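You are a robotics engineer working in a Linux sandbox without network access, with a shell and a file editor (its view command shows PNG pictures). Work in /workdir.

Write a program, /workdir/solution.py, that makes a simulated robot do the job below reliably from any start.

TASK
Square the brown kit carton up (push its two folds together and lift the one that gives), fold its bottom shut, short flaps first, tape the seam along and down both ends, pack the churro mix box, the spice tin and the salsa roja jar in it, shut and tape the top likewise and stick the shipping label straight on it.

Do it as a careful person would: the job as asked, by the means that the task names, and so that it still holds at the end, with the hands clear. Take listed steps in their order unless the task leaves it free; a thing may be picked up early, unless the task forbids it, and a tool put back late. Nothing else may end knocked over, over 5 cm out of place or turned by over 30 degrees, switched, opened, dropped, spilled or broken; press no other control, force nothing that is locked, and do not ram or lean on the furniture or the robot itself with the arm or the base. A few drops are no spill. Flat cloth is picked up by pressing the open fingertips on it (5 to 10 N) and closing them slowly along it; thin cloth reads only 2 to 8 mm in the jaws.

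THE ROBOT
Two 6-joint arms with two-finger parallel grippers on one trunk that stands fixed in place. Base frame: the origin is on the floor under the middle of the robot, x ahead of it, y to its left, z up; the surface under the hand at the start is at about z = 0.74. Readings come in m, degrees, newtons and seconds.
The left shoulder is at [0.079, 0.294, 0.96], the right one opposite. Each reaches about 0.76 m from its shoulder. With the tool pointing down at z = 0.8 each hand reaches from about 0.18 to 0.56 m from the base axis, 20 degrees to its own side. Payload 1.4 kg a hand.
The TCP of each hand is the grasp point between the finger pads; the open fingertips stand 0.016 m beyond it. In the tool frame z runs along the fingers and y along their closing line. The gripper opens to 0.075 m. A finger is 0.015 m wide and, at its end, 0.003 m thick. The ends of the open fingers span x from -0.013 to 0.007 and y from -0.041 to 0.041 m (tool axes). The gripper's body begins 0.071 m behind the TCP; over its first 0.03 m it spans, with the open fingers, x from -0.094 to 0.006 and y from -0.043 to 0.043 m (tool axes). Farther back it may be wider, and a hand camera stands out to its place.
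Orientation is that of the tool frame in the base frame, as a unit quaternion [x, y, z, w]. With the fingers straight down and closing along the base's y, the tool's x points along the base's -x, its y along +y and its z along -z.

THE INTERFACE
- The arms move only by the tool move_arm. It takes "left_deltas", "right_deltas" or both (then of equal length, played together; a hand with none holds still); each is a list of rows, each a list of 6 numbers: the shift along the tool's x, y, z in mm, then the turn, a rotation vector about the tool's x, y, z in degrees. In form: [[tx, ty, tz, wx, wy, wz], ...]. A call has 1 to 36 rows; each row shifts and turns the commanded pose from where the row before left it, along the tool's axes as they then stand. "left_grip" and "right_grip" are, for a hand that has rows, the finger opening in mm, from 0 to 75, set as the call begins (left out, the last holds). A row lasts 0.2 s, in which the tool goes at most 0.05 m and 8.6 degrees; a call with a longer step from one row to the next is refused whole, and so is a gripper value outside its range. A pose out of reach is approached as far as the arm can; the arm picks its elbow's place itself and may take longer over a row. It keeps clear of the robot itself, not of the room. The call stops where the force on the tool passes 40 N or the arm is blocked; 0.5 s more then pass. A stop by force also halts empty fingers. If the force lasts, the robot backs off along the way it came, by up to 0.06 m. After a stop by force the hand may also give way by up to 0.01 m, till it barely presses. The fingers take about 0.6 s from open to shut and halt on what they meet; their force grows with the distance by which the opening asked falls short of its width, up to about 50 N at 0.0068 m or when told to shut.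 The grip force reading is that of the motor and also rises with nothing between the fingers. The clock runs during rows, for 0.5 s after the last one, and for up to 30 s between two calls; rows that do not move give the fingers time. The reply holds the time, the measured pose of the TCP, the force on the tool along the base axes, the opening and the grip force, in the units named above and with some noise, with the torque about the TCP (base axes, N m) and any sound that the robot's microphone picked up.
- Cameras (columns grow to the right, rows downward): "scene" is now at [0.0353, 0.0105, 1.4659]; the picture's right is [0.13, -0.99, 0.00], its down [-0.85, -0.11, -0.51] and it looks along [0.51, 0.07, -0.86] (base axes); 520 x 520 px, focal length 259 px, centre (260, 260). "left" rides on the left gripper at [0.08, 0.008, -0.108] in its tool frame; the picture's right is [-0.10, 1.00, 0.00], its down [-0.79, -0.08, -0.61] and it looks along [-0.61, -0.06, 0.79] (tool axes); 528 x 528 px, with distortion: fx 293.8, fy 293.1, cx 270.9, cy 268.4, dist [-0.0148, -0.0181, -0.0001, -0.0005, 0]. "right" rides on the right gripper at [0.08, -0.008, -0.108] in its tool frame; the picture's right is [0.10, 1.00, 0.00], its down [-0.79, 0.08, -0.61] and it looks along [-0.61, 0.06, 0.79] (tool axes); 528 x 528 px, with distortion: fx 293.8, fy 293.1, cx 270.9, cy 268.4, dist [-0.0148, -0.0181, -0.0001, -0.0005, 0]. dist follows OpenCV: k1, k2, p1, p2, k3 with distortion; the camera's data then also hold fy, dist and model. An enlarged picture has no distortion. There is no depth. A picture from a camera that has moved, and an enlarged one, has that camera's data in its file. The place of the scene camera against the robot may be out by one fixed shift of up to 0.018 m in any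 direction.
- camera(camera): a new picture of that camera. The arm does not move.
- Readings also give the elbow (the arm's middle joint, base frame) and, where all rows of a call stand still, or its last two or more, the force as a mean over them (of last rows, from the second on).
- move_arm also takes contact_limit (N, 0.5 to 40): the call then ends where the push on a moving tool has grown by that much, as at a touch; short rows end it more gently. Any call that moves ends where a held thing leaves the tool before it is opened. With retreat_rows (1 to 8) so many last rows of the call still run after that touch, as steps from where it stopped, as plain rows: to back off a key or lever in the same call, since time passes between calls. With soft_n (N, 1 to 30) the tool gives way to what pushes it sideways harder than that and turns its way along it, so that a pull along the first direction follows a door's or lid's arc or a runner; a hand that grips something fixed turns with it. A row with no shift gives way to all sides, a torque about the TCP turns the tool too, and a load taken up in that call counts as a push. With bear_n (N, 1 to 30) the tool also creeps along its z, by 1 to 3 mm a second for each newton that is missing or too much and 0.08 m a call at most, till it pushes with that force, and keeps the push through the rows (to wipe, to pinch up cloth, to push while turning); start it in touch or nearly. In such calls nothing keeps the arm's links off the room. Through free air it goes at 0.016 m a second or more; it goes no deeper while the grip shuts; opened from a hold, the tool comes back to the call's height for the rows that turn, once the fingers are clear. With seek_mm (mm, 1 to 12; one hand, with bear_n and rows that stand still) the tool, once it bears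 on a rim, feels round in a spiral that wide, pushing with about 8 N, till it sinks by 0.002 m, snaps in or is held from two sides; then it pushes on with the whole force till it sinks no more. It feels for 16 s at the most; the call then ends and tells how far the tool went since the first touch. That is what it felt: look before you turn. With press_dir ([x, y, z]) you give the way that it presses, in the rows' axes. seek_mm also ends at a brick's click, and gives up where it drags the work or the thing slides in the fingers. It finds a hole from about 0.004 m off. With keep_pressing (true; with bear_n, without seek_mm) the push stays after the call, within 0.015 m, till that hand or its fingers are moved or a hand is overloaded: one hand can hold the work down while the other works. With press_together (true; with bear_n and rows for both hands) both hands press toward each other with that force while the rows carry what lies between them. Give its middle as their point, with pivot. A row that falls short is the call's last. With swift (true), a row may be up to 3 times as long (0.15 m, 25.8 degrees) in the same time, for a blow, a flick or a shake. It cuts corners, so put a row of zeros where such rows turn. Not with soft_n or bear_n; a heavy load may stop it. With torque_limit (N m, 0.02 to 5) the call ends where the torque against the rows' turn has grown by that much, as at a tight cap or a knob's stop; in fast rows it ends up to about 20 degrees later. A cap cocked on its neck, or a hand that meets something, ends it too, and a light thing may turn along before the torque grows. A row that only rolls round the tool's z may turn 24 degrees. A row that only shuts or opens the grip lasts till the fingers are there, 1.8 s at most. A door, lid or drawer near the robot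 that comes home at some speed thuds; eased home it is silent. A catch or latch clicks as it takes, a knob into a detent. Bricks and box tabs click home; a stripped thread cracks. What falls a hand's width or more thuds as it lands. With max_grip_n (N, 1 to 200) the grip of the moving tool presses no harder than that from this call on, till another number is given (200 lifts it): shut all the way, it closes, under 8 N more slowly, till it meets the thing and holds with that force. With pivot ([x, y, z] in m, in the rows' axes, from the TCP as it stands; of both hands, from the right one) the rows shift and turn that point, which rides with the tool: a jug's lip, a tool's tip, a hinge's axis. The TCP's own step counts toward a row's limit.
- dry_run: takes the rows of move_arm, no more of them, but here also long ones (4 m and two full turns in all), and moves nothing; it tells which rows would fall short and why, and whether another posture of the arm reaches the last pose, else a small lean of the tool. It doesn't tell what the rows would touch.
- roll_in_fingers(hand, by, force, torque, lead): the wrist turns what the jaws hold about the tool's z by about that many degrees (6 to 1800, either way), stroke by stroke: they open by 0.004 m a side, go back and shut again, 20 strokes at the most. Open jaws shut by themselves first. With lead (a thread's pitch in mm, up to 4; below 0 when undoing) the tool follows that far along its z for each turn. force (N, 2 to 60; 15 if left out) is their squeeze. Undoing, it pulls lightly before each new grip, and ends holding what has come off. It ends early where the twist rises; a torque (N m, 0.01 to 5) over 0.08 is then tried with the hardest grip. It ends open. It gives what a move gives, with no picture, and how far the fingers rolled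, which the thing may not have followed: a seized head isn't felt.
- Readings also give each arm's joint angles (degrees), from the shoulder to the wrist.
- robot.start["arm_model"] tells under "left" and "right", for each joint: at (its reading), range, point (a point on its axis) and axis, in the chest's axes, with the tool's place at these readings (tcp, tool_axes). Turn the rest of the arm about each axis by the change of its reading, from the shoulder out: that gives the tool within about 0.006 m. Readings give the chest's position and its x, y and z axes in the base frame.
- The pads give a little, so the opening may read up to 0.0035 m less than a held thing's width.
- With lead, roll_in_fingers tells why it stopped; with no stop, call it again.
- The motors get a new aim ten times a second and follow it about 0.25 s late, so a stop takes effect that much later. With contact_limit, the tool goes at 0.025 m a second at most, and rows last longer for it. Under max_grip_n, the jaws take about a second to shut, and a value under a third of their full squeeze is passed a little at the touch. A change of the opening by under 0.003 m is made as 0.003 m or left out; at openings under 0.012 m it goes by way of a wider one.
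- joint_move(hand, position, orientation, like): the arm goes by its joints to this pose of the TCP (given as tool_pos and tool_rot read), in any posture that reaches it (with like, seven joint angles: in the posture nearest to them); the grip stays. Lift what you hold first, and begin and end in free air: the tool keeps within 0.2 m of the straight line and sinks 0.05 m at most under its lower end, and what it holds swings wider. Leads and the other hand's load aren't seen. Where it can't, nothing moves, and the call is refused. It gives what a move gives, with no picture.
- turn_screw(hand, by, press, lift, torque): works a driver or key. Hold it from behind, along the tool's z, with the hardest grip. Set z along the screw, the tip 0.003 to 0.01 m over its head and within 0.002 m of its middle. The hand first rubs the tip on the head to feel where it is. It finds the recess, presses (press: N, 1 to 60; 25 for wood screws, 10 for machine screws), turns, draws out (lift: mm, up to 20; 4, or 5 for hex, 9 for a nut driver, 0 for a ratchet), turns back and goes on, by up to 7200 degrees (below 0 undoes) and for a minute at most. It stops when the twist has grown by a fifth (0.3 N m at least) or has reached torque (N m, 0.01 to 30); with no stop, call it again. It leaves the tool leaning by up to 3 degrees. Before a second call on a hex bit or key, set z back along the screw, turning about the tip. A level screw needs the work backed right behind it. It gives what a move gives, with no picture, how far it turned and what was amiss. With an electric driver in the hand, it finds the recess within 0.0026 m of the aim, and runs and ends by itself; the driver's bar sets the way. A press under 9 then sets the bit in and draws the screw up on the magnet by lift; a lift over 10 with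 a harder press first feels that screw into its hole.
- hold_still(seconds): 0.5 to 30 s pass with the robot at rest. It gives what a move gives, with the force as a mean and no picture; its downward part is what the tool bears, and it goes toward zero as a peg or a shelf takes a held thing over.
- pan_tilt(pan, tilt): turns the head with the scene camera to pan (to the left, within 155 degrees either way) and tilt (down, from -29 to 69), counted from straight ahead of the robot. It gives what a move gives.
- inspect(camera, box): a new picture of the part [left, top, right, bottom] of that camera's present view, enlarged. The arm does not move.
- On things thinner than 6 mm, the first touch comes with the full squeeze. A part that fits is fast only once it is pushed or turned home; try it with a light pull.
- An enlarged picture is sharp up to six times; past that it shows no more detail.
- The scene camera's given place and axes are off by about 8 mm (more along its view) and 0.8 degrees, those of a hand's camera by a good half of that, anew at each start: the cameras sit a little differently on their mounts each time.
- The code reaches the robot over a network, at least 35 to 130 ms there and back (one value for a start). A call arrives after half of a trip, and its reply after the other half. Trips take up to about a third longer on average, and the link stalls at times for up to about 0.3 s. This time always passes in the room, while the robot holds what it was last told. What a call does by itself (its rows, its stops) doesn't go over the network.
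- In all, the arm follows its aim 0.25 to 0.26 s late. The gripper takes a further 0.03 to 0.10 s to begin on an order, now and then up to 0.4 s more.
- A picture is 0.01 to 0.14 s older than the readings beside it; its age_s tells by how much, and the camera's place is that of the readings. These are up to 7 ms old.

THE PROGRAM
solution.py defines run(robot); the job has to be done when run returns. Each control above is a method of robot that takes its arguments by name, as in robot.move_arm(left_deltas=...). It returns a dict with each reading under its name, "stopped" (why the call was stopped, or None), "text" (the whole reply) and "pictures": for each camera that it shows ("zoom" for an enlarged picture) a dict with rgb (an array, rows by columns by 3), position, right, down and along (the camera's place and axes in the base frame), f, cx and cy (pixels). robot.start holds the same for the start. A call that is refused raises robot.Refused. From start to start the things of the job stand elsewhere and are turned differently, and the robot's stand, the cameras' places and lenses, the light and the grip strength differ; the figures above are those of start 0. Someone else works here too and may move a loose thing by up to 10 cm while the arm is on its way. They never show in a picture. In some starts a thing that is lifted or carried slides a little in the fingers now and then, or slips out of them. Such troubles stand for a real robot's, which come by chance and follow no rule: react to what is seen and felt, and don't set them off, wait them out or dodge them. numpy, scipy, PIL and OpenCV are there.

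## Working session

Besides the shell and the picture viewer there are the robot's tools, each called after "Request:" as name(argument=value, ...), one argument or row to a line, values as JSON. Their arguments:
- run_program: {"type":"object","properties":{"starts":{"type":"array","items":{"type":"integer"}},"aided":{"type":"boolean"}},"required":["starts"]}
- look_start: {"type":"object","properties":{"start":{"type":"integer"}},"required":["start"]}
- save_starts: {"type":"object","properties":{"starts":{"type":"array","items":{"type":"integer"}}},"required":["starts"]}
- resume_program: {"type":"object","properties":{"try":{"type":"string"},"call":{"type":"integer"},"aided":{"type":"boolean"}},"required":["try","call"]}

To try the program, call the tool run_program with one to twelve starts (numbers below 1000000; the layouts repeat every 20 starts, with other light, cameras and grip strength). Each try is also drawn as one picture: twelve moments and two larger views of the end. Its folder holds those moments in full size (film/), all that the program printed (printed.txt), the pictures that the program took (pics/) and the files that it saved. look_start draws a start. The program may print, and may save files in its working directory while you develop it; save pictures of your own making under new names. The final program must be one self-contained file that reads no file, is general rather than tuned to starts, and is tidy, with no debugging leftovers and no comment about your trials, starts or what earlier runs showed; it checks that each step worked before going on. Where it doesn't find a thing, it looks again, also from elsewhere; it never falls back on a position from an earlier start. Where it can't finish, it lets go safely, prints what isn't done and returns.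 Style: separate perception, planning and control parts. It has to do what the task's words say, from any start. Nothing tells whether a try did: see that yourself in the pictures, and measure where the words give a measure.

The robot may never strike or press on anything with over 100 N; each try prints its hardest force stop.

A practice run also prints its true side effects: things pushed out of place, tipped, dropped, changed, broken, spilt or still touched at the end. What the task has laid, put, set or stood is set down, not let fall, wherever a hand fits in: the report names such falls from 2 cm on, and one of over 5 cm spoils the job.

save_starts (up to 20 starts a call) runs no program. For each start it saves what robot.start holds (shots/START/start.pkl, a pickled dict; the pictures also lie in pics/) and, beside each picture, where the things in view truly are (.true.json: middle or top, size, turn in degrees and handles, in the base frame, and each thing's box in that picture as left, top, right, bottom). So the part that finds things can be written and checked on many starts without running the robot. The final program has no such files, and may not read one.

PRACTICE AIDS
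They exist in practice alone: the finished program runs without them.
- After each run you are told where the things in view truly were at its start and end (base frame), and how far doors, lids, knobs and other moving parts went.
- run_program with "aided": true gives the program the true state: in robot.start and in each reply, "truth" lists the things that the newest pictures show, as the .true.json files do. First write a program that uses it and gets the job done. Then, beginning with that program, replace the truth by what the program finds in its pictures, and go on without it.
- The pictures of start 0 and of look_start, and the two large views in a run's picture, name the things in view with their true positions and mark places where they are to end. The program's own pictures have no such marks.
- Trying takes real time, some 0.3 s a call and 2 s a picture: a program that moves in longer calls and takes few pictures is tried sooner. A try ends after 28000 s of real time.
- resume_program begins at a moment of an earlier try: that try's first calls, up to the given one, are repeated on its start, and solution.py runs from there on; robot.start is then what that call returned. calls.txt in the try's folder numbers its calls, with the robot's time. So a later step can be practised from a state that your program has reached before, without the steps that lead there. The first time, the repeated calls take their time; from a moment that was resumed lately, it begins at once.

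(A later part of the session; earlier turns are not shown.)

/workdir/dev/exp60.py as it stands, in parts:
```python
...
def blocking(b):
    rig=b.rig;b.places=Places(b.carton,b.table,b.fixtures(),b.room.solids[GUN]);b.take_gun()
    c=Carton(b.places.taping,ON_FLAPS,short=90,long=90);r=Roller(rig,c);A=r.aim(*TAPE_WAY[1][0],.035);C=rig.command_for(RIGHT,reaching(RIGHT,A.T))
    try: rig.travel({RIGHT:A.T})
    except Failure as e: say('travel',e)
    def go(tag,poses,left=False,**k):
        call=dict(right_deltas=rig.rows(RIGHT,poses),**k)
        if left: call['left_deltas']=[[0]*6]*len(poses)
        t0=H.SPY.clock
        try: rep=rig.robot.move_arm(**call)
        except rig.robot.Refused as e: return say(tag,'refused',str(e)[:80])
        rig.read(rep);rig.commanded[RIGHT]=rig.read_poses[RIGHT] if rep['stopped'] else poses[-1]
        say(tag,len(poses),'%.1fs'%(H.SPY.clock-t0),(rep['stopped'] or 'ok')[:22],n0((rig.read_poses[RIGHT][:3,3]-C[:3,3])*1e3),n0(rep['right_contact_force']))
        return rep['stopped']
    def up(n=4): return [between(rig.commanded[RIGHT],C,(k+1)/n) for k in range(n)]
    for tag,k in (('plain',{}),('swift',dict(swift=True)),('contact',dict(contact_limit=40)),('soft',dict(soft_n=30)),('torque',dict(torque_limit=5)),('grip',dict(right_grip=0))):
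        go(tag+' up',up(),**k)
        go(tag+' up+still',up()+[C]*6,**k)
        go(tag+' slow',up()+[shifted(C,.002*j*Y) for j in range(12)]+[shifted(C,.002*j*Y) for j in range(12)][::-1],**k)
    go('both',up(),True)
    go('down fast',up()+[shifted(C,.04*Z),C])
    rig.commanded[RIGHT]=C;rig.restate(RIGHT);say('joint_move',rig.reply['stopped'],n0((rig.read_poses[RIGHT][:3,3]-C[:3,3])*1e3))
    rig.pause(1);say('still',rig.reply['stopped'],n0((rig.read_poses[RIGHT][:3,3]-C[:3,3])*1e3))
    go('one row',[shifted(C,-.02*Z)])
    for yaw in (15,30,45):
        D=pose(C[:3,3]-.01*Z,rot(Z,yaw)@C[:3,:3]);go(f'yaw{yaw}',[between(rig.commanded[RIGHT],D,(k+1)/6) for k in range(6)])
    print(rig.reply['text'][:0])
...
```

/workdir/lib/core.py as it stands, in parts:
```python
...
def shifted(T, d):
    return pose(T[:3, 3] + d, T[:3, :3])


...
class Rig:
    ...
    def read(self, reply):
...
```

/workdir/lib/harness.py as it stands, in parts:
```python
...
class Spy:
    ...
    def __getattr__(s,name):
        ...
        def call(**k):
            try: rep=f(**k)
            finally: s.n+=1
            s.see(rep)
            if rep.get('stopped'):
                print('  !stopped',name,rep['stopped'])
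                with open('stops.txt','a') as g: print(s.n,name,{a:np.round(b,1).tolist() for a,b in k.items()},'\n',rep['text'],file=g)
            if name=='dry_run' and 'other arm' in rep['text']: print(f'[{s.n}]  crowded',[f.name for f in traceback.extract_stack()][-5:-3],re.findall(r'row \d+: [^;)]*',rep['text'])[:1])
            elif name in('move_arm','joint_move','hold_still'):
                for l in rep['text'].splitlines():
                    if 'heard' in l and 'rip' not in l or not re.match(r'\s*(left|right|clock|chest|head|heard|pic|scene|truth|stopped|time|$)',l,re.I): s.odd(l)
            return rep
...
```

```bash
cd /workdir; sed -i 's/{a:np.round(b,1).tolist() for a,b in k.items()}/{a:(np.round(b,1).tolist() if isinstance(b,list) else b) for a,b in k.items()}/' lib/harness.py; cat src/75_roller.py; sed -n 1,330p src/80_job.py
```

```text
# ======================================================================================
# Control: the tape gun's roller
# ======================================================================================

FEELING = 2.5  # a touch too light for tape to stick


class Roller:
    """Guides the roller along the tape's way.

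    Sight and touch tell how far it is off its reckoned place: by one shift in the room and one that turns with the gun.
    """

    def __init__(self, rig, carton):
        self.rig, self.carton = rig, carton
        self.errors, self.doubt = np.zeros(6), np.diag([.007, .007, .007, .009, .006, .004]) ** 2
        self.aside, self.drag, self.left_lag = 0., 0., None
        self.follow()

    def gun(self):
        return self.rig.tool(RIGHT) @ self.rig.loads[RIGHT].T

    def error(self, gun):
        return self.errors[:3] + gun[:3, :3] @ self.errors[3:]

    def learn(self, direction, value, noise):
        """Takes in the error that was measured along a direction, and tells by how much that was a surprise."""
        row = np.r_[direction, direction @ self.gun()[:3, :3]]
        gain, surprise = self.doubt @ row / (row @ self.doubt @ row + noise ** 2), value - row @ self.errors
        self.errors, self.doubt = self.errors + gain * surprise, self.doubt - np.outer(gain, row @ self.doubt)
        return surprise

    def follow(self):
        """While the left hand holds the carton, it feels how that sways or slides."""
        lag = None if self.rig.idle(LEFT) else self.rig.lag(LEFT) * [1, 1, 0]
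        if lag is not None and self.left_lag is not None:
            self.carton = self.carton.but(place=self.carton.place + self.left_lag - lag)
        self.left_lag = lag

    def sight(self):
        """Measures the gun with the scene camera, unless its hub is hidden."""
        view = self.rig.view("scene", apply(self.gun(), HUB) + .06 * CORNERS, bare=[RIGHT])
        values, directions, fit = find_hub(view, self.gun())
        if fit > SURE:
            for direction, value in zip(directions, values):
                self.learn(direction, value, .005)

    def aim(self, along, elevation, off=0., force=0., drag=0.):
        gun, push = on_seam(self.carton, along, elevation, off)
        held = self.rig.loads[RIGHT].T
        return Aim(shifted(gun, self.aside * gun[:3, 2] - self.error(gun)) @ inv(held),
                   force * push + drag * np.cross(push, gun[:3, 2]), apply(held, ROLLER))

    def come(self, along, elevation):
        self.rig.travel({RIGHT: self.aim(along, elevation, .035).T})
        self.sight()
        self.glide((along, elevation, .01))

    def glide(self, *steps):
        """Takes the roller through places (along, elevation, off) without pressing."""
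        self.rig.stroke({RIGHT: [self.aim(*step) for step in steps]})
        self.follow()

    def bear(self, along, elevation, force=LAYING, rolling=False):
        """Presses at a place, or rolls to it; tells how much deeper than expected the roller went."""
        rig = self.rig
        rig.stroke({RIGHT: [self.aim(along, elevation, 0, force, rolling * self.drag)]}, speed=.1)
        self.follow()
        gun, push = on_seam(self.carton, along, elevation)
        error = (apply(gun, ROLLER) - apply(self.gun(), ROLLER)) @ push
        if rolling and error - self.error(gun) @ push < -.015:
            raise Failure("the roller has run off the carton")
        self.doubt[:3, :3] += .003 ** 2 * np.outer(push, push)
        self.drag = rolling * np.clip(rig.exerted(RIGHT) @ np.cross(push, gun[:3, 2]), -1.5, 2.5)
        return -self.learn(push, error, .001)

    def feel(self, along, elevation):
        """Feels for the carton and stays just off it."""
        for _ in range(4):
            deeper = self.bear(along, elevation, FEELING)
            self.glide((along, elevation, .002))
            if deeper < .008:
                return
        raise Failure("the roller does not meet the carton")

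    def land(self, along, elevation):
        """Comes down on the carton from close by, since a press from afar makes the roller swerve."""
        self.feel(along, elevation)
        self.bear(along, elevation)

    def roll(self, places, taped):
        """Rolls from the first place through the others. Where no tape is heard to run on bare card, it tries again to either side."""
        for start, end in zip(places, places[1:]):
            for swerve in (0, .013, -.026, None):
                self.bear(*end, LAYING + .5 * bool(swerve), rolling=True)
                if taped or self.rig.heard("rip"):
                    break
                if swerve is None:
                    raise Failure("the tape does not take")
                self.glide((*end, .01))
                self.aside += swerve
                self.glide((*start, .01))
                self.land(*start)


# ======================================================================================
# Control: the steps of the job
# ======================================================================================

def in_step(steps):
    """From a list of aims for both hands to a list for each hand."""
    return {hand: [step[hand] for step in steps] for hand in HANDS}


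def leaning_into(T, push, slack):
    """A fingertip that pushes sideways stays behind its reading by the slack of the wrist."""
    return shifted(T, slack * push * [1, 1, 0])


class Job(Bench):
    def __init__(self, robot):
        super().__init__(robot)
        self.places = None
        self.creased = False  # whether the upper short flaps stay level
        self.taped = 0  # how many parts of the tape's way are done
        self.labelled = False

    def fixtures(self):
        return self.room.without("carton", GUN, *GOODS)

    def weight(self):
        return CARTON_WEIGHT + sum(WEIGHTS[name] for name in self.packed)

    # ---- making room ----

    def parking(self, name, swept):
        """Places for one of the goods outside the swept part; best are those that will do until it is packed."""
        start, packing = self.poses[name], Carton(self.places.packing, ON_BOTTOM)
        goals = free_places(name, start[:2, 3], self.table, self.room.without(name, "table"), swept)
        costs = effort(goals, start) - 4 * goals[:, 1, 3] + 2 * (self.places.late.room(name, goals) < .012)
        best = np.argsort(costs)[:400]
        goals, costs = goals[best], costs[best]
        if len(goals):
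            solids = self.room.without(name, "carton") + sheets(packing.faces())
            picks = packing_picks(name, goals, *plan_packing_grasps(packing, name, []), solids).max((1, 2))
            costs = costs - np.clip(picks, -.5, 1.2)
        return goals, costs

    def hemmed_in(self, name):
        """Whether the open carton will keep the left hand from one of the goods."""
        solids = self.fixtures() + sheets(Carton(self.places.packing, ON_BOTTOM).faces())
        return handling(LEFT, self.poses[name][None], grasps(name)[0], solids).max() < .3

    def clear(self, swept):
        """Moves the goods out of the swept part of the table, in whichever order works, and the gun if need be."""
        failure = None
        for name in 2 * sorted(set(GOODS) - set(self.packed), key=lambda name: -self.poses[name][1, 3]):
            if swept.room(name, self.poses[name]) < .004 or self.hemmed_in(name):
                try:
                    plan_transfer(name, self.poses[name], *self.parking(name, swept), self.room.without(name))
                except Failure as error:
                    failure = error
                    continue
                self.carry(name, lambda: self.parking(name, swept))
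        if any(swept.room(name, self.poses[name]) < -.012 for name in set(GOODS) - set(self.packed)):
            raise failure or Failure("the goods are in the way")
        if swept.hits(GUN, self.poses[GUN]):
            self.move_gun(swept)

    def handiness(self, poses):
        """The merit of taking the gun with the grasp for taping, at each of these poses."""
        solids = self.room.without(GUN, "carton") + sheets(Carton(self.places.taping, ON_FLAPS).faces())
        return handling(RIGHT, poses, TAPING_GRASP[None], solids)[:, 0]

    def move_gun(self, swept):
        """Lays the gun clear of the swept part, and handy for taping if it can."""
        def choose():
            goals = free_places(GUN, self.poses[GUN][:2, 3], self.table, self.room.without(GUN, "table"), swept, .35)
            handy, room = self.handiness(goals), self.places.late.room(GUN, goals)
            return goals, effort(goals, self.poses[GUN]) + 1.5 * (handy < .4) - np.clip(handy, -2, .8) / 2 - 15 * np.minimum(room, .02)

        self.carry(GUN, choose, [RIGHT])

    def stage_gun(self):
        for _ in range(2):
            if self.handiness(self.poses[GUN][None])[0] < .15:
                self.move_gun(Swept(cartons=[self.carton, Carton(self.places.taping, ON_FLAPS)]))

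    def return_gun(self):
        """Lays the gun where it was taken from, by way of another place if no one grasp suits both."""
        def choose():
            shifts = np.array(list(itertools.product((-.012, 0, .012), (-.012, 0, .012), (-6, 0, 6))))
            goals = [resting(GUN, *(place_of(home) + shift)) for shift in shifts]
            stops = free_places(GUN, home[:2, 3], self.table, self.room.without(GUN, "table"), Swept(), .15)
            return np.array([*goals, *stops]), np.r_[np.abs(shifts) @ [15, 15, .03], 4 + 5 * effort(stops, home)]

        home = self.homes.get(GUN)
        for _ in range(4):
            if home is None or all(gap(self.poses[GUN] @ pose(point), home @ pose(point))[0] < .03 for point in (0 * X, ROLL)):
                return
            self.carry(GUN, choose, [RIGHT])
        raise Failure("the tape gun is not back in its place")

    # ---- squaring ----

    def slide_flat(self, goal):
        """Draws the flat carton to the goal under the fingertips."""
        rig = self.rig
        strokes, width = planned(*plan_sliding(self.carton, goal, self.table, self.room.without("carton")), "reach the flat carton")
        self.rest(*set(HANDS) - set(strokes))
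        rig.travel({hand: shifted(poses[0], .03 * Z) for hand, poses in strokes.items()}, dict.fromkeys(strokes, width))
        self.expect_carton()
        for hand, poses in strokes.items():
            force = 5 * (.4 * unit(poses[-1][:3, 3] - poses[0][:3, 3]) - Z)
            strokes[hand] = [poses[0], Aim(poses[0], -5 * Z), *(Aim(T, force) for T in poses[1:]), poses[-1], shifted(poses[-1], .03 * Z)]
        rig.stroke(strokes, speed=.08)
        self.note_carton(goal)
        self.rest(*strokes)
        self.see_carton()

    def square_up(self):
        """Makes room, brings the flat carton within reach of both hands and squares it."""
        if self.carton.corner > 76:
            return
        if self.places is None or self.carton.corner < 12 and self.carton.off(self.places.flat) > .03 < self.carton.off(self.places.squaring):
            self.places = Places(self.carton.but(corner=FLAT), self.table, self.fixtures(), self.room.solids[GUN])
        places = self.places
        self.clear(places.early)
        for slides in range(4):
            (styles, score), = plan_squaring([self.carton.place], self.table, self.room.without("carton"))
            near = self.carton.off(places.squaring) < .025 + .01 * slides and abs(self.carton.place[2] - places.squaring[2]) < 4 + 2 * slides
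            if score > places.squaring_score - .4 * (1 + slides) and near or self.carton.corner > 12 and score > 0:
                return self.square(styles)
            self.slide_flat(Carton(places.squaring, corner=FLAT))
        raise Failure("the flat carton does not come to its place")

    def break_open(self, styles):
        """Feels for the table beside both folds, pushes the carton against the left fingertip and lifts the right fold."""
        rig, carton = self.rig, self.carton
        floors = dict.fromkeys(HANDS, 0.)

        def on_floor(*steps):
            return in_step([{hand: Aim(shifted(aim.T, floors[hand] * Z), aim.force, aim.at) for hand, aim in step.items()} for step in steps])

        rig.travel({hand: aim.T for hand, aim in skidding(carton, styles, .014, .04).items()}, {LEFT: 0, RIGHT: SKID})
        self.expect_carton()
        for _ in range(2):
            rig.stroke(on_floor(skidding(carton, styles, .014, 0, 0, 2.5)), speed=.08)
            floors = {hand: np.clip(floors[hand] - rig.lag(hand)[2], -.012, .012) for hand in HANDS}
        along = carton.ground[:3, 0]
        carton = carton.but(place=carton.place - (.014 + rig.lag(LEFT) @ along) * along)
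        self.note_carton(carton)
        steps = [skidding(carton, styles, 0, 0, push, 2.5) for push in (0, 5, 8, 13)]
        for step, up, push in zip(steps[2:], (.04, .05), (8, 13)):
            step[RIGHT] = fold_aim(carton, RIGHT, styles[RIGHT], .257, up, (-push, 0))
        rig.stroke(on_floor(*steps), speed=.04)

    def square(self, styles):
        """Raises the right fold and bends the corners past square until they stay so."""
        rig = self.rig
        if self.carton.corner < 12:
            self.break_open(styles)
            carton = self.carton
        else:
            carton = self.carton
            rig.travel({hand: aim.T for hand, aim in raising(carton, styles, carton.corner, 0, .02).items()}, {LEFT: 0, RIGHT: SKID})
            rig.stroke(in_step([raising(carton, styles, carton.corner, 0)]), speed=.06)
        rig.stroke(in_step([raising(carton, styles, max(corner, carton.corner), push) for corner, push in ((35, 13), (50, 9))]), speed=.06)
        if np.linalg.norm(np.subtract(*(apply(rig.tool(hand), FOLD_TIPS[hand]) for hand in HANDS))) > .35:
            raise Failure("the carton did not open")
        rig.stroke(in_step([raising(carton, styles, *step) for step in ((70, 5), (90, 3), (112, 3), (133, 3.5))]), speed=.08)
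        rig.pause(5)
        steps = [raising(carton, styles, corner, 0, .018) for corner in (115, 95, 70)]
        self.note_carton(Carton(carton.place))
        rig.stroke(in_step(steps + [{hand: backed(aim.T, .04) for hand, aim in steps[-1].items()}]), speed=.15)
        self.see_carton(*self.other_states())
        if self.carton.corner <= 76:
            raise Failure("the carton does not stay square")

    # ---- turning ----

    def turn(self, goal, angle):
        """Takes the carton by its ends, rolls it about its length and sets it down at the goal."""
        rig, start = self.rig, self.carton
        poses, lengthwise, width = planned(*plan_turning(start, goal, angle, self.room.without("carton")), "turn the carton")
        squeeze = SQUEEZE + len(self.packed)

        def aims(k, off=0., push=0., lift=0.):
            return {hand: Aim(shifted(poses[hand][k], -SIDE[hand] * off * lengthwise[k]), SIDE[hand] * push * lengthwise[k] + lift * Z)
                    for hand in HANDS}

        rig.travel({hand: aim.T for hand, aim in aims(0, .025).items()}, {LEFT: width, RIGHT: 0})
        self.expect_carton()
        rig.stroke(in_step([aims(0), aims(0, 0, squeeze)]), speed=.06)
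        if abs((rig.lag(LEFT) - rig.lag(RIGHT)) @ lengthwise[0]) > .022:
            raise Failure("the hands did not meet the carton's ends")
        rig.stroke(in_step([aims(k, 0, squeeze, self.weight() / 2) for k in range(1, len(lengthwise) - 1)] + [aims(-1, 0, squeeze)]), speed=.1)
        self.note_carton(goal)
        rig.stroke(in_step([aims(-1), aims(-1, .03)]), speed=.08)
        if not self.see_carton(*[start.but(place=goal.place)] * bool(angle)) or self.carton.stance != goal.stance:
            raise Failure("the carton did not turn")

    def grip_flap(self, hand, T):
        self.rig.stroke({hand: [T]})
        self.rig.grip({hand: 0}, max_grip_n=200)
        if not .0012 < self.rig.widths[hand] < .008:
            raise Failure("the jaws missed a flap")

    def lead(self, goal, plan, force):
        """Takes the carton by a flap and leads it to the goal, with a force for its weight or friction."""
        rig, start = self.rig, self.carton
        hand, (*poses, entry, exit) = planned(*plan, "take the carton by a flap")
        self.rest(OTHER[hand])
        rig.travel({hand: entry}, {hand: LEADING_GAP})
        self.expect_carton()
        self.grip_flap(hand, poses[0])
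        rig.stroke({hand: [*(Aim(T, force) for T in poses[1:-1]), poses[-1]]}, speed=.1)
        self.note_carton(goal)
        rig.grip({hand: LEADING_GAP})
        rig.stroke({hand: [exit]}, speed=.2)
        if not self.see_carton(*[start.but(place=goal.place)] * (start.stance != goal.stance)) or self.carton.stance != goal.stance:
            raise Failure("the carton did not follow the hand")

    def shift(self, place, within=.02):
        """Slides the carton to a place, by a flap or else between both hands."""
        for tries in range(3):
            if self.carton.off(place) > within + .008 * tries:
                goal = self.carton.but(place=place)
                plan = plan_leading(self.carton, goal, self.room.without("carton"))
                if plan[1] > -9 or self.carton.loose and self.carton.short.min() < 80:
                    self.lead(goal, plan, self.weight() / 2 * unit(goal.T[:3, 3] - self.carton.T[:3, 3]))
                else:
                    self.turn(goal, 0)

    def roll_up(self, handy):
        """Stands the lying carton on its far end, after sliding it to the handy place or near it if need be."""
        solids = self.room.without("carton")

        def score(place):
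            goal = self.carton.but(place=place)
            leading = plan_leading(self.carton, goal, solids)[1] + .5 if goal.loose else 1
            return min(self.places.upright(goal, solids)[1], leading, 100 * clearance(surface_points(goal.faces()), .005, solids[1:]))

        if self.places.upright(self.carton, solids)[1] < -.3:
            self.shift(max(handy + np.array([(0, 0, 0), (.02, -.04, -5), (.04, -.08, -5), (.04, 0, 0)]), key=score), .012)
        goal = self.places.upright(self.carton, solids)[0]
        self.lead(goal, plan_standing(self.carton, goal, solids), self.weight() * Z)

    def stand_up(self):
        """Stands the squared carton bottom up."""
        if self.carton.stance == LYING:
            self.square_up()
            self.roll_up(self.places.squaring + DRIFT)

    def turn_over(self):
        """Stands the carton on its taped bottom, in two quarter turns."""
        lying = Carton(self.places.turning, short=90, long=90)
        if self.carton.stance == ON_FLAPS:
            self.clear(self.places.turning_over_sweep(self.fixtures(), self.room.solids[GUN]))
            if plan_turning(self.carton, lying, -90, self.room.without("carton"))[1] < .1:
                self.shift(lying.place, .012)
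            self.turn(lying, -90)
        if self.carton.stance == LYING:
            self.roll_up(lying.place)

    # ---- folding and taping ----

    def fold(self, hand, poses, pushes, backing):
        """Folds a long flap step by step as it gives. The other hand may back the carton, and then feels how far it sways."""
        rig, other, (along, across) = self.rig, OTHER[hand], self.carton.lid[:3, :2].T
        flap, inward, last = np.equal(LONG, LONG[hand == LEFT]), unit(pushes[0] * [1, 1, 0]), len(poses) - 1
        least = 6 if self.carton.long[flap][0] < 5 else 2.5
        rig.stroke({hand: poses[:1], **({other: [backing]} if backing else {})})
        origin, sway, farther, force, steps = rig.lag(other), np.zeros(3), 0., (least + .5) * pushes[1], [1]
        while len(steps) < 16:
            k = steps[-1]
            paths = {hand: [Aim(shifted(leaning_into(poses[k], pushes[k], .007), sway + farther * inward), force)]}
            if backing:
                paths[other] = [Aim(backing.T, backing.force - np.clip(force @ across, -BACKING, BACKING) * across)]
            self.note_carton(self.carton.but(long=np.maximum(self.carton.long, flap * SPRUNG * PLOUGHING[k] / 90)))
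            rig.stroke(paths, speed=.1)
            swayed = bool(backing) * (origin - rig.lag(other)) @ across * across
            lag, sway = rig.lag(hand) + swayed - sway, swayed
            arrived = k == last and lag @ (inward - Z) < .016
            if k > 2 and (lag[2] > .024 or lag @ inward < -.032 or np.linalg.norm(sway) > .018) or arrived and abs(lag[2]) > .0095:
                raise Failure("the fingers have slipped off a long flap")
            if arrived:
                return sway + farther * inward
            force = force + rig.force_for(hand, lag)
            pushing, aside = np.clip(force @ pushes[k], least, 14), force - force @ pushes[k] * pushes[k]
            if k == last:  # the tip has slid down the flap toward its crease
                k, farther, pushing, aside = last - 2, farther + .01, least, 0 * Z
            elif lag @ pushes[k] < .009 and (abs(lag @ np.cross(pushes[k], along)) < .012 or steps[-3:] == [k] * 3):
                k += 1
            force = pushing * pushes[k] + aside / max(1, np.linalg.norm(aside) / STRAYING[hand][k])
            steps.append(k)
        self.creased = self.carton.long[0] > 25
        raise Failure("a long flap does not give")

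    def crease(self, wall):
        """Bends a short flap in between the jaws; the hand bears down through the carton's middle."""
        rig, carton = self.rig, self.carton
        hand, (*poses, entry, exit) = planned(*plan_creasing(carton, wall, self.room.without("carton")), "crease a short flap")
        self.rest(OTHER[hand])
        rig.travel({hand: entry}, {hand: LEADING_GAP})
        self.expect_carton()
        self.grip_flap(hand, poses[0])
        bending = [*poses[1:-1], between(*poses[-3:-1], 1.25)]
        self.note_carton(carton.but(short=np.where(np.equal(SHORT, wall), CREASED, carton.short)))
        rig.stroke({hand: [Aim(T, -3.5 * Z, apply(inv(T), carton.lid[:3, 3])) for T in bending]}, speed=.1, wait=2)
        rig.stroke({hand: poses[-1:]})
        rig.grip({hand: LEADING_GAP})
        rig.stroke({hand: [exit]}, speed=.2)
        if not self.see_carton() or abs(self.carton.corner - 90) > 14:
            raise Failure("the carton went askew under a short flap")

    def overbend_short_flaps(self):
        """Bends both short flaps far past level, since they spring back by two fifths."""
        rig = self.rig
        poses, pushes = planned(*plan_overbending(self.carton, self.room.without("carton")), "fold the short flaps")
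        rig.travel({hand: poses[hand][0] for hand in HANDS}, dict.fromkeys(HANDS, 0))
        self.expect_carton()
        rig.stroke({hand: [poses[hand][1], Aim(poses[hand][2], 1.5 * pushes[hand][2])] for hand in HANDS}, speed=.1)
        self.note_carton(self.carton.but(short=60))
        forces = np.full(2, 4.5)
        for k in (3, 4, 5, 6, 6):
            rig.stroke({hand: [Aim(leaning_into(poses[hand][k], pushes[hand][k], .018), force * pushes[hand][k])]
                        for hand, force in zip(HANDS, forces)}, speed=.1)
            forces = np.clip(forces + [rig.force_for(hand, rig.lag(hand)) @ pushes[hand][k] for hand in HANDS], 3, 8)
            forces = np.clip(forces, forces.mean() - .6, forces.mean() + .6)
        bent = all(rig.lag(hand) @ pushes[hand][6] < (.022 if self.packed else .014) for hand in HANDS)
        rig.pause(8)
        rig.stroke({hand: [*poses[hand][[5, 4, 3, 2, 1]], raised(hand, poses[hand][1], .04)] for hand in HANDS}, speed=.15)
```

```bash
cd /workdir; sed -n 330,640p src/80_job.py; cat src/90_run.py
```

```text
        rig.stroke({hand: [*poses[hand][[5, 4, 3, 2, 1]], raised(hand, poses[hand][1], .04)] for hand in HANDS}, speed=.15)
        if not bent:
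            raise Failure("the short flaps do not give")
        self.note_carton(self.carton.but(short=90))
        self.see_carton()

    def fold_short_flaps(self):
        def score(place):
            carton, solids = self.carton.but(place=place), self.room.without("carton")
            return min([plan_overbending(carton, solids)[1]] + [plan_creasing(carton, wall, solids)[1] for wall in uncreased])

        while not self.creased:
            uncreased = [wall for wall, angle in zip(SHORT, self.carton.short) if angle < 15]
            if self.carton.short.min() > 80 and score(self.carton.place) <= -9:
                return
            if score(self.carton.place) < -.3:
                self.shift(max(self.places.folding, key=score))
            if uncreased:
                self.crease(uncreased[0])
            else:
                self.overbend_short_flaps()
                self.creased = True

    def shut_long_flaps(self):
        """Folds the far long flap and pins it, then folds the near one; the left hand stays on both."""
        rig, across = self.rig, self.carton.lid[:3, 1]
        grip, poses, pushes, spreading = planned(*plan_long_flaps(self.carton, self.room.without("carton")), "shut the long flaps")
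        *far, above = poses[RIGHT]
        if self.carton.long[1] > 15:
            grip = shifted(grip, .045 * Z)
        rig.travel({LEFT: shifted(grip, .055 * Z), RIGHT: above}, {LEFT: GRIPPING_GAP, RIGHT: 0})
        self.expect_carton()
        rig.stroke({LEFT: [grip]})
        origin = rig.lag(LEFT)
        rig.grip({LEFT: .001}, max_grip_n=200)
        gripped = rig.widths[LEFT] > .0015
        self.fold(RIGHT, far, pushes[RIGHT], Aim(grip, -4 * Z) if gripped else None)
        pin = Aim(rig.aims[RIGHT].T, -PINNING * Z)
        rig.stroke({LEFT: [grip], RIGHT: [pin]})
        if rig.lag(RIGHT)[2] > .018:
            raise Failure("the fingers have slipped off a long flap")
        drift = gripped * (origin - rig.lag(LEFT)) @ across * across
        self.note_carton(self.carton.but(place=self.carton.place + drift))
        if not gripped:
            place = self.carton.place
            self.see_carton()
            drift = (self.carton.place - place) * [1, 1, 0]
            rig.travel({LEFT: shifted(grip, drift)})
        *near, above = [shifted(T, drift) for T in poses[LEFT]]
        rig.grip({LEFT: .03})
        rig.stroke({LEFT: [shifted(grip, .055 * Z + drift)]}, speed=.15)
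        rig.stroke({LEFT: [raised(LEFT, above, .03), above]}, speed=.2, turning=40, openings={LEFT: 0})
        drift = drift + self.fold(LEFT, near, pushes[LEFT], pin)
        spreading = [Aim(shifted(T, drift), -force * Z) for T, force in zip(spreading, SPREADING)]
        rig.stroke({LEFT: spreading[:2], RIGHT: [pin]})
        lack = np.clip(rig.lag(LEFT) @ across, 0, .022)
        rig.stroke({LEFT: [Aim(shifted(aim.T, -lack / 2 * across), aim.force) for aim in spreading[2:]]}, openings={LEFT: HOLDING_GAP + lack})
        rig.lift_off(RIGHT)
        if abs(rig.lag(LEFT)[2]) > .012 or abs(rig.lag(LEFT) @ across) > .014:
            raise Failure("the long flaps do not lie flat")
        self.note_carton(self.carton.but(short=90, long=90))

    def take_gun(self):
        for _ in range(3):
            self.stage_gun()
            try:
                if self.take(RIGHT, GUN, TAPING_GRASP):
                    return
            except Stopped:
                if self.rig.loads[RIGHT]:
                    raise
                self.rig.stroke({RIGHT: [backed(self.rig.tool(RIGHT), APPROACH)]}, openings={RIGHT: OPEN}, max_grip_n=200)
                self.find(GUN)
        raise Failure("the tape gun could not be picked up")

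    def measure_for_taping(self):
        """Measures the carton with the camera of the hand that is to guide the gun."""
        seen = self.see_carton()
        carton, fit = self.sight_carton(self.carton, hand=RIGHT)
        if fit > SURE:
            self.note_carton(carton)
        elif not seen:
            raise Failure("the carton is not to be seen")

    def lay(self, roller, part, places):
        """Rolls one of the four parts of the tape on; a part that was done before makes no sound."""
        if not self.rig.aims[RIGHT].force.any():
            roller.land(*places[0])
        roller.roll(places, part < self.taped)
        self.taped = max(self.taped, part + 1)
        self.note_carton(roller.carton)

    def tape(self):
        """Runs one strip up the right wall, along the seam and down the left wall, and cuts it."""
        rig, roller = self.rig, Roller(self.rig, self.carton)
        wall, first_half, second_half = TAPE_WAY
        if self.taped < 2:
            roller.come(*first_half[0])
            roller.feel(*first_half[0])
            roller.glide((*first_half[0], .014), (-END - BEND / 2, 106, .025), (-END - BEND, 110, .028), (*wall[0], .025), (*wall[0], .01))
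            self.lay(roller, 0, wall)
            roller.glide(wall[-1], (-END - BEND, 110, .01), (-END - BEND / 2, 106, .014), (*first_half[0], .012))
            self.lay(roller, 1, first_half)
            self.lift_left()
        else:
            roller.come(*second_half[0])
        self.lay(roller, 2, second_half)
        last, hold = planned(*plan_taping(self.carton, self.room.without("carton")), "hold the carton against the roller")
        roller.glide(second_half[-1], (END, last, .012), (END + BEND / 2, last, .02), (END + BEND, last, .022))
        rig.travel({LEFT: shifted(hold.T, .03 * Z)}, {LEFT: 0})
        rig.stroke({LEFT: [hold.T, Aim(hold.T, hold.force * Z), hold]})
        roller.glide((END + BEND, last, .03), (BRINK, last, .025), (BRINK, last, .006))
        self.lay(roller, 3, [(BRINK, last), (TAIL, last)])
        roller.glide((TAIL, last), (TAIL + .01, last, .008))
        self.lift_left()
        roller.glide(*CUTTING)

    def lift_left(self):
        self.rig.lift_off(LEFT)
        self.rest(LEFT)

    def seal(self):
        """Folds the upper end shut, short flaps first, and tapes it."""
        if self.taped < 4:
            self.stage_gun()
            self.fold_short_flaps()
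            if self.carton.off(self.places.taping) > .035 or tapability(self.carton, self.room.without("carton")) < 0:
                self.shift(self.places.taping, .012)
            if self.taped < 2:
                self.shut_long_flaps()
            self.measure_for_taping()
            self.take_gun()
            self.tape()
            self.put(RIGHT, self.poses[GUN])
        self.see_carton(self.carton.but(long=SPRUNG))
        self.taped = 0
        if self.carton.long.min() < 80:
            raise Failure("the tape does not hold the flaps")
        self.creased = False

    # ---- packing and labelling ----

    def pick_for_packing(self, name, beside):
        """Picks one of the goods up with a grasp that leaves room in the carton, after laying it handier if need be."""
        grips, rooms = plan_packing_grasps(self.carton, name, beside)

        def handier():
            goals = free_places(name, self.poses[name][:2, 3], self.table, self.room.without(name, "table"), Swept(cartons=[self.carton]))
            goals = goals[np.argsort(effort(goals, self.poses[name]) - 4 * goals[:, 1, 3])[:600]]
            picks = packing_picks(name, goals, grips, rooms, self.room.without(name)).max((1, 2))
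            return goals[picks > -9], effort(goals[picks > -9], self.poses[name]) - picks[picks > -9]

        for _ in range(4):
            scores = packing_picks(name, self.poses[name][None], grips, rooms, self.room.without(name))[0]
            side, k = np.unravel_index(scores.argmax(), scores.shape)
            if scores.max() <= -9:
                self.carry(name, handier)
            elif self.take(LEFT, name, symmetries(name)[side] @ grips[k]):
                self.rig.loads[LEFT].T = self.rig.loads[LEFT].T @ symmetries(name)[side]
                return grips[k]
        raise Failure(f"the {name} could not be picked up")

    def pack(self, name):
        """Sets one of the goods down on the carton's floor."""
        rig = self.rig
        if name in self.packed:
            return
        if self.carton.off(self.places.packing) > .05 or roominess(self.carton) < roominess(self.carton.but(place=self.places.packing)) - .002:
            self.shift(self.places.packing, .012)
        self.rest(RIGHT)
        beside = [s for other, T in self.packed.items() for s in thing_solids(other, self.carton.ground @ T)]
        grip = self.pick_for_packing(name, beside)
        self.see_carton()
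        way = plan_packing_way(self.carton, name, grip, beside)
        rig.travel({LEFT: way[-1]})
        self.expect_carton()
        for level, legs in ((5, way[5:4:-1]), (2, way[4:1:-1]), (0, way[1::-1])):
            rig.stroke({LEFT: legs}, speed=.09)
            if level == 2:
                rig.settle(LEFT)
            if rig.lag(LEFT)[2] < -.018:
                rig.stroke({LEFT: way[level + 1:]})
                raise Failure(f"the {name} does not go down into the carton")
        if not rig.holds(LEFT):
            raise Failure(f"the {name} has slipped out of the fingers")
        self.packed[name] = resting_in(name, inv(self.carton.ground) @ rig.tool(LEFT) @ rig.loads[LEFT].T)
        rig.loads[LEFT] = None
        rig.grip({LEFT: gripped_width(name) + .012}, max_grip_n=200)
        rig.stroke({LEFT: way[1:]}, speed=.15)

    def label_on_feeder(self):
        return self.confirm(LABEL, [self.rig.view("scene", apply(self.poses[LABEL], CORNERS * .11))], self.poses[LABEL])

    def label_on_carton(self):
        """The label's place on the carton's top, if it is there."""
        lid = self.carton.lid @ pose(BOARD * Z)
        for hand in (None, RIGHT):
            view = self.look_from(hand, lid[:3, 3]) if hand else self.rig.view("scene", apply(lid, CORNERS * [.16, .12, .02]))
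            place, fit = fit_thing([view], LABEL, self.carton.place - [0, 0, 90], (.05, .05, 15), pose((lid[2, 3] - SHAPES[LABEL][1]) * Z))
            if fit > LIKELY:
                return place_of(inv(self.carton.ground) @ planar(*place, TABLE))

    def lay_label(self):
        """Takes the label by its overhang, lays it along the seam and presses it on."""
        rig = self.rig

        def plan(carton):
            return plan_label(self.poses[LABEL], carton, self.room.without(LABEL, "carton"))

        if plan(self.carton)[1] < .35:
            self.shift(max(self.places.labelling, key=lambda place: plan(self.carton.but(place=place))[1]))
        self.rest(*HANDS)
        if not self.label_on_feeder():
            self.find(LABEL)
        pinch, held, spot, laying, taps = planned(*plan(self.carton), "stick the label on")
        pinch = self.poses[LABEL] @ pinch
        rig.travel({LEFT: backed(pinch, .045)}, {LEFT: PINCH_GAP})
        shift, fit = find_label_shift(rig.view(LEFT), self.poses[LABEL])
        if fit < SURE and not self.label_on_feeder():
            raise Failure("the label is not where it was")
        pinch = shifted(pinch, shift * (fit > SURE) - DROOP * Z)
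        rig.stroke({LEFT: [backed(pinch, .035)]}, speed=.08)
        rig.settle(LEFT)
        rig.stroke({LEFT: [pinch]}, speed=.08)
        rig.grip({LEFT: 0}, wait=.6)
        del self.room.solids[LABEL]
        rig.stroke({LEFT: [shifted(pinch, .015 * Z), shifted(pinch, .07 * Z)]}, speed=.06)
        rig.loads[LEFT] = Load(LABEL, held)
        rig.travel({LEFT: laying[0]})
        if self.label_on_feeder():
            rig.loads[LEFT] = None
            raise Failure("the fingers missed the label")
        self.expect_carton()
        rig.stroke({LEFT: laying[1:]}, speed=.05)
        rig.loads[LEFT], self.labelled = None, True
        rig.travel({RIGHT: shifted(taps[0], .03 * Z)}, {RIGHT: .04})
        rig.stroke({RIGHT: [taps[0], Aim(taps[0], -TAPPING * Z)]}, speed=.08)
        rig.grip({LEFT: .008})
        away = shifted(laying[-1], -.03 * spot[:3, 1])
        rig.stroke({LEFT: [away, raised(LEFT, away, .04)]}, speed=.05)
        self.rest(LEFT)
        for width in (.056, .016):
            rig.stroke({RIGHT: [rig.aims[RIGHT].T, shifted(rig.aims[RIGHT].T, .012 * Z)]})
            rig.grip({RIGHT: width})
            rig.stroke({RIGHT: [aim for T in taps for aim in (shifted(T, .01 * Z), T, Aim(T, -TAPPING * Z), Aim(T, -TAPPING * Z), T, shifted(T, .01 * Z))]})
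            taps = taps[::-1]
        rig.stroke({RIGHT: [raised(RIGHT, taps[0], .05)]})

    def stick_label(self):
        if not self.labelled:
            self.lay_label()
        self.rest(*HANDS)
        self.see_carton()
        place = self.label_on_carton()
        if place is None:
            raise Failure("the label is not to be seen on the carton")
        if abs(wrap(place[2] + 90, 180)) > 10:
            print("The label has come to lie askew.")

    # ---- the whole job ----

    def other_states(self):
        """What else the carton may look like after a step that went amiss."""
        carton = self.carton
        if carton.stance == LYING and carton.loose:
            return [carton.but(corner=corner) for corner in (FLAT, 25, 45, 65, 90)] + [Carton(carton.place, ON_FLAPS)]
        if carton.stance == LYING:
            return [Carton(carton.place, ON_BOTTOM), Carton(carton.place, ON_FLAPS, short=90, long=90)]
        states = [carton.but(long=SPRUNG if carton.long.min() > 80 else 90)] * bool(self.taped)
        if carton.loose:
            return states + [Carton(carton.place, corner=corner) for corner in (60, 90) if carton.short.max() < 20]
        return states + [Carton(carton.place, short=90, long=90)] * (not self.packed)

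    def recover(self):
        if self.creased and self.taped < 2:
            self.note_carton(self.carton.but(long=np.minimum(self.carton.long, SPRUNG)))
        self.let_go()
        if self.places:
            self.see_carton(*self.other_states())
            if self.carton.long.min() < 80:
                self.taped = min(self.taped, 1)
        for name in sorted(set(self.fallen) - set(self.packed)):
            self.retrieve(name)

    def attempt(self, step, *arguments):
        """Does a step, with a fresh look and a new beginning where it fails."""
        for left in (3, 2, 1, 0):
            try:
                if left < 3:
                    self.recover()
                return step(*arguments)
            except Failure:
                if not left:
                    raise

    def steps(self):
        return [("finding the things", self.survey), ("squaring the carton", self.square_up),
                ("standing it bottom up", self.stand_up), ("shutting and taping its bottom", self.seal),
                ("turning it over", self.turn_over), *((f"packing the {name}", self.pack, name) for name in GOODS),
                ("shutting and taping its top", self.seal), ("sticking the label on", self.stick_label),
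                ("putting the tape gun back", self.return_gun)]


def run(robot):
    job = Job(robot)
    steps = job.steps()
    try:
        while steps:
            job.attempt(*steps[0][1:])
            steps.pop(0)
    except (Failure, robot.Refused) as failure:
        print(f"Stopped because {failure}. Not done:", "; ".join(step[0] for step in steps))
    for ending in (job.let_go, job.return_gun, job.let_go):
        try:
            ending()
        except (Failure, robot.Refused) as failure:
            print(f"Could not tidy up: {failure}")
```

```bash
cd /workdir; python - <<'E'
s=open('dev/exp60.py').read()
s=s.replace("""    for tag,k in (('plain',{}),('swift',dict(swift=True)),('contact',dict(contact_limit=40)),('soft',dict(soft_n=30)),('torque',dict(torque_limit=5)),('grip',dict(right_grip=0))):
        go(tag+' up',up(),**k)
        go(tag+' up+still',up()+[C]*6,**k)
        go(tag+' slow',up()+[shifted(C,.002*j*Y) for j in range(12)]+[shifted(C,.002*j*Y) for j in range(12)][::-1],**k)
""","""    for tag,k in (('contact',dict(contact_limit=40)),('soft',dict(soft_n=30)),('torque',dict(torque_limit=5)),('grip',dict(right_grip=0)),('pivot',dict(pivot=[0,0,0])),('bear',dict(bear_n=1))):
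        go(tag+' up',up(),**k)
        go(tag+' side',[shifted(C,.01*j*Y) for j in (0,1,2,3)],**k)
        go(tag+' back+still',up()+[C]*3,**k)
""")
s=s.replace("""    go('one row',""","""    for dz in (.005,.01,.015,.02): go('drop%g'%dz,up()+[shifted(C,dz*Z)]*2+[C])
    go('one row',""")
open('dev/exp60.py','w').write(s)
E
./build.sh dev/exp60.py; cat src/10_arm.py | sed -n 60,140p
```

```text
    under = -np.sin(pitch)[..., None] * out - np.cos(pitch)[..., None] * Z
    q = np.degrees(np.stack([
        -s * np.arctan2(out[..., 1], out[..., 0]), q2, q3, pitch - q2 - q3 + np.pi / 2,
        np.pi / 2 + s * np.arcsin(np.clip((z * across).sum(-1), -1, 1)),
        -s * np.arctan2((x * np.cross(z, under)).sum(-1), (x * under).sum(-1))], -1))
    margin = np.minimum(q - LIMITS[:, 0], LIMITS[:, 1] - q).min(-1)
    return q, np.minimum(margin, np.degrees(bend) - 12 - 1000 * np.maximum(d - a - b, 0))


def reaching(hand, T):
    """The joint angles for a pose that is in reach or nearly so."""
    q = np.clip(inverse(hand, T)[0], *LIMITS.T)
    if (np.array(gap(forward(hand, q), T)) > [.025, 12]).any():
        raise Failure(f"a pose is out of the {hand} arm's reach")
    return q


def raised(hand, T, height):
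    """The pose lifted by the height, or by as much of it as the arm can."""
    poses = np.array([shifted(T, up * Z) for up in np.linspace(height, 0, 5)])
    return poses[np.minimum(inverse(hand, poses)[1], 0).argmax()]


def jacobian(hand, q, local):
    """How a point of the tool moves with the joints (..., 3, 6), per radian."""
    T, places, axes = chain(hand, q)
    return np.swapaxes(np.cross(axes, apply_all(T, local)[..., None, :] - places), -1, -2)


def give(hand, q, local, force):
    """The angles by which the soft joints yield when a point of the tool exerts a force."""
    return np.degrees((jacobian(hand, q, local) * np.asarray(force)[..., None]).sum(-2) / STIFFNESS)


def straining(hand, q, local, force):
    """The give for as much of a force as the arm can exert without counting as blocked, and that share of the force."""
    yielding = give(hand, q, local, force)
    A, B = forward(hand, q), forward(hand, q + yielding)
    distance = np.linalg.norm(A[..., :3, 3] - B[..., :3, 3], axis=-1)
    angle = np.degrees(np.arccos(np.clip(((A * B)[..., :3, :3].sum((-1, -2)) - 1) / 2, -1, 1)))
    excess = np.max([distance / .135, angle / 24, (distance - .0027 * np.linalg.norm(force, axis=-1)) / .07], 0)
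    share = 1 / np.maximum(excess, 1)
    return share[..., None] * yielding, share


def compliance(hand, q, local):
    """How far a point of the tool gives way to a force (3 x 3, m / N)."""
    J = jacobian(hand, q, local)
    return J / STIFFNESS @ J.T


def fingertip(width=0., finger=0):
    """The end of one finger (1 or -1), or the middle between both (0), in the tool frame."""
    return np.array([-.002, finger * (width / 2 + .0015), .016])


def finger_edges(width):
    """Points along the edges of both fingers, in the tool frame."""
    return np.array([(x, f * (width / 2 + y), .016 - back) for back in np.arange(0, .066, .002) for f in (-1, 1)
                     for x in (.005, -.008 - 1.3 * back) for y in (0, .003 + .3 * back)])


def hand_balls(width):
    """The hand as balls (x, y, z, radius) in the tool frame."""
    slices = [(.013, .003, (.002, -.005)), (.002, .005, (0, -.01, -.021)),
              (-.012, .007, (-.002, -.014, -.026, -.037)), (-.028, .0105, (-.005, -.022, -.039, -.055)),
              (-.048, .015, (-.01, -.033, -.056, -.079))]
    balls = [(x, f * (width / 2 + r - .001), z, r) for z, r, xs in slices for x in xs for f in (-1, 1)]
    balls += [(x, y, -.085, .021) for x in (-.075, -.044, -.013) for y in (-.024, .024)]
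    balls += [(x, 0, -.064, .016) for x in (-.078, -.044, -.01)] + [(-.044, 0, z, .035) for z in (-.12, -.145, -.17)]
    return np.array(balls + [(.08, 0, -.115, .019)] + [(x, 0, -.12, .011) for x in (.01, .031, .052)])


def arm_balls(hand, q, tool_balls):
    """Middles (..., n, 3) and radii (n) of the balls of an arm and of what rides on its tool."""
    T, places, axes = chain(hand, q)
    riding = np.einsum("...ij,nj->...ni", T[..., :3, :3], tool_balls[:, :3]) + T[..., None, :3, 3]
    links = [(1, t) for t in (0, .25, .5, .75)] + [(2, t) for t in (0, .2, .4, .6, .8)] + [(3, 0), (3, .5)]
    fixed = np.stack([places[..., k, :] * (1 - t) + places[..., k + 1, :] * t for k, t in links], -2)
    motor = np.stack([places[..., 4, :] + SIDE[hand] * out * axes[..., 4, :] for out in (.04, .072)], -2)
    return np.concatenate([riding, fixed, motor], -2), np.r_[tool_balls[:, 3], [.05] * 9, .042, .04, .038, .038]
```

Request:
run_program(
  starts=[31],
  aided=true,
)

```text
start 31: the program ran to its end; ended at 136 s after 71 calls; force stops 0; side effects: tk gun is still touched; picture: runs/062_start31/film.png
truly, at the start (base frame, m): churro mix box middle [0.493, 0.223, 0.759], turned -29.0 degrees; brown kit carton inside top [0.474, -0.186, 0.818], turned -106.0 degrees; spice tin middle [0.515, 0.047, 0.756], turned -58.0 degrees; salsa roja jar middle [0.389, -0.048, 0.76], turned -86.0 degrees; shipping label middle [0.648, 0.03, 0.815], turned -74.0 degrees; brown kit carton front bottom flap middle [0.432, -0.174, 0.742], turned to 0.0 degrees (shut 90.0, open 0.0); brown kit carton back bottom flap middle [0.391, -0.318, 0.751], turned to 0.0 degrees (shut 90.0, open 0.0); brown kit carton left bottom flap middle [0.445, -0.141, 0.748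], turned to 0.0 degrees (shut 90.0, open 0.0); brown kit carton back wall middle [0.477, -0.342, 0.751], turned to 178.0 degrees (shut 90.0, open 0.0); brown kit carton left wall middle [0.527, -0.164, 0.748], turned to 2.0 degrees (shut 90.0, open 0.0); brown kit carton front top flap middle [0.603, -0.221, 0.742], turned to 0.0 degrees (shut 90.0, open 0.0); brown kit carton back top flap middle [0.563, -0.366, 0.751], turned to 0.0 degrees (shut 90.0, open 0.0); brown kit carton left top flap middle [0.608, -0.186, 0.748], turned to 0.0 degrees (shut 90.0, open 0.0); label feeder middle [0.673, 0.038, 0.777], turned -74.0 degrees
truly, at the end (base frame, m): brown kit carton middle [0.517, -0.198, 0.742], turned -106.0 degrees; churro mix box middle [0.493, 0.223, 0.759], turned -29.0 degrees; brown kit carton inside top [0.474, -0.186, 0.818], turned -106.0 degrees; spice tin middle [0.515, 0.047, 0.756], turned -58.0 degrees; salsa roja jar middle [0.389, -0.048, 0.76], turned -86.0 degrees; shipping label middle [0.648, 0.03, 0.815], turned -74.0 degrees; red tape gun middle [0.485, -0.307, 1.158], turned 90.0 degrees; folded teal t-shirt middle [0.526, 0.588, 0.791], turned -90.0 degrees; folded teal t-shirt middle [0.528, 0.595, 0.771], turned -89.0 degrees; folded teal t-shirt middle [0.516, 0.589, 0.75], turned -91.0 degrees
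truly, parts that move: brown kit carton front bottom flap turns from 90 (shut) to 0 (open) degrees: 0 at the start, 0 to 0 on the way, 0 at the end; brown kit carton back bottom flap turns from 90 (shut) to 0 (open) degrees: 0 at the start, 0 to 0 on the way, 0 at the end; brown kit carton left bottom flap turns from 90 (shut) to 0 (open) degrees: 0 at the start, 0 to 0 on the way, 0 at the end; brown kit carton back wall turns from 90 (shut) to 0 (open) degrees: 178 at the start, 178 to 178 on the way, 178 at the end; brown kit carton left wall turns from 90 (shut) to 0 (open) degrees: 2 at the start, 2 to 2 on the way, 2 at the end; brown kit carton front top flap turns from 90 (shut) to 0 (open) degrees: 0 at the start, 0 to 0 on the way, 0 at the end; brown kit carton back top flap turns from 90 (shut) to 0 (open) degrees: 0 at the start, 0 to 0 on the way, 0 at the end; brown kit carton left top flap turns from 90 (shut) to 0 (open) degrees: 0 at the start, 0 to 0 on the way, 0 at the end
```

```bash
cd /workdir; grep -vE "text:|!stopped" runs/062_start31/log.txt | tail -36 | cut -c1-200; tail -30 runs/062_start31/stops.txt | cut -c1-300 | head -40
```

```text
[33 69s]  confirm tape  True [380 -679 30] [-17 -5 -1]
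[35 73s]  confirm tape  True [370 -686 30] [-27 -12 -1]
[39 83s] FAIL _run_module_as_main/_run_code/blocking/travel stopped in row 21 (right hand): the arm was blocked; the commanded pose is now the measured one
[41 83s] travel stopped in row 21 (right hand): the arm was blocked; the commanded pose is now the measured one
[42 88s] contact up 4 4.8s stopped in row 4 (righ [6 1 -53] [-0 0 -4]
[43 88s] contact side refused row 1 steps farther than a row can; nothing moved
[44 91s] contact back+still 7 3.9s stopped in row 7 (righ [7 0 -50] [1 0 -3]
[45 93s] soft up 4 1.9s stopped in row 4 (righ [6 0 -51] [-0 1 -4]
[46 93s] soft side refused row 1 steps farther than a row can; nothing moved
[47 96s] soft back+still 7 2.5s stopped in row 7 (righ [6 0 -50] [-0 0 -4]
[48 98s] torque up 4 1.9s stopped in row 4 (righ [7 0 -49] [-0 -0 -3]
[49 98s] torque side refused row 1 steps farther than a row can; nothing moved
[50 100s] torque back+still 7 2.6s stopped in row 7 (righ [6 -0 -51] [0 -1 -3]
[51 102s] grip up 4 1.9s stopped in row 4 (righ [7 0 -50] [0 -0 -2]
[52 102s] grip side refused row 1 steps farther than a row can; nothing moved
[53 105s] grip back+still 7 2.5s stopped in row 7 (righ [7 1 -51] [0 -0 -2]
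[54 107s] pivot up 4 1.9s stopped in row 4 (righ [7 1 -50] [1 0 -3]
[55 107s] pivot side refused row 1 steps farther than a row can; nothing moved
[56 109s] pivot back+still 7 2.6s stopped in row 7 (righ [7 -1 -50] [0 0 -4]
[57 111s] bear up 4 1.9s stopped in row 4 (righ [8 -0 -48] [-0 0 -3]
[58 111s] bear side refused row 1 steps farther than a row can; nothing moved
[59 114s] bear back+still 7 2.5s stopped in row 7 (righ [8 0 -48] [0 -0 -2]
[60 116s] both 4 1.9s stopped in row 4 (righ [6 0 -50] [1 -1 -3]
[61 118s] down fast 6 2.3s stopped in row 6 (righ [4 1 -46] [0 -0 -3]
[62 119s] joint_move None [6 -0 -44]
[63 120s] still None [6 -1 -44]
[64 123s] drop0.005 7 2.5s stopped in row 7 (righ [7 -1 -82] [1 -0 -3]
[65 125s] drop0.01 7 2.5s stopped in row 7 (righ [5 -1 -49] [-0 -1 -3]
[66 128s] drop0.015 7 2.5s stopped in row 7 (righ [6 0 -47] [0 0 -2]
[67 130s] drop0.02 7 2.5s stopped in row 7 (righ [5 0 -46] [0 -1 -3]
[68 130s] one row refused row 1 steps farther than a row can; nothing moved
[69 133s] yaw15 6 2.4s stopped in row 6 (righ [5 -2 -45] [0 0 -3]
[70 134s] yaw30 6 1.8s ok [-2 2 -4] [2 1 -5]
[71 136s] yaw45 6 1.8s ok [-7 2 4] [0 2 -6]

[71 136s] end
right joints allow a turn about the tool's z of: [100.0, -120.0]
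chest position: [0.0002, -0.0001, 0.9601]
chest axes: [[1.0, 0.0, -0.0001], [0.0, 1.0, 0.0], [0.0001, 0.0, 1.0]]
head pan, tilt: [-14.9, 56.9]
stops so far: 19
stopped in row 7 (right hand): the arm was blocked; the commanded pose is now the measured one
69 move_arm {'right_deltas': [[-6.0, 0.8, 0.1, -2.6, -1.1, 0.4], [-6.0, 0.8, 0.2, -2.6, -1.1, 0.4], [-6.0, 0.9, 0.4, -2.6, -1.1, 0.4], [-6.0, 0.9, 0.5, -2.6, -1.1, 0.4], [-6.0, 0.9, 0.7, -2.6, -1.1, 0.4], [-5.9, 0.9, 0.8, -2.6, -1.1, 0.4]]} 
 clock: 132.6
left_tool_pos: [0.208, 0.5203, 1.0321]
left_tool_rot: [-0.483, 0.873, 0.031, 0.061]
left_contact_force: [-0.6, 0.6, -0.3]
left_moment: [-0.01, 0.0, 0.01]
left_gripper_width: 0.075
left_grasp_force: 0.1
left_joint angles: [-56.4, 2.1, 0.0, 89.7, 80.4, 89.9, 1.5]
left_elbow: [0.076, 0.3249, 1.224]
right_tool_pos: [0.4496, -0.3124, 1.1874]
right_tool_rot: [-0.014, 0.635, 0.178, 0.752]
right_contact_force: [0.4, 0.3, -2.8]
right_moment: [-0.01, 0.01, -0.05]
right_gripper_width: 0.0218
right_grasp_force: 51.8
right_joint angles: [-15.9, -24.3, 0.0, 132.5, -31.1, 60.2, 18.6]
right_elbow: [-0.0251, -0.2761, 1.201]
right joints allow a turn about the tool's z of: [90.0, -130.0]
chest position: [0.0001, -0.0001, 0.9601]
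chest axes: [[1.0, 0.0, 0.0], [0.0, 1.0, 0.0], [0.0, 0.0, 1.0]]
head pan, tilt: [-14.9, 56.9]
stops so far: 20
stopped in row 6 (right hand): the arm was blocked; the commanded pose is now the measured one
```

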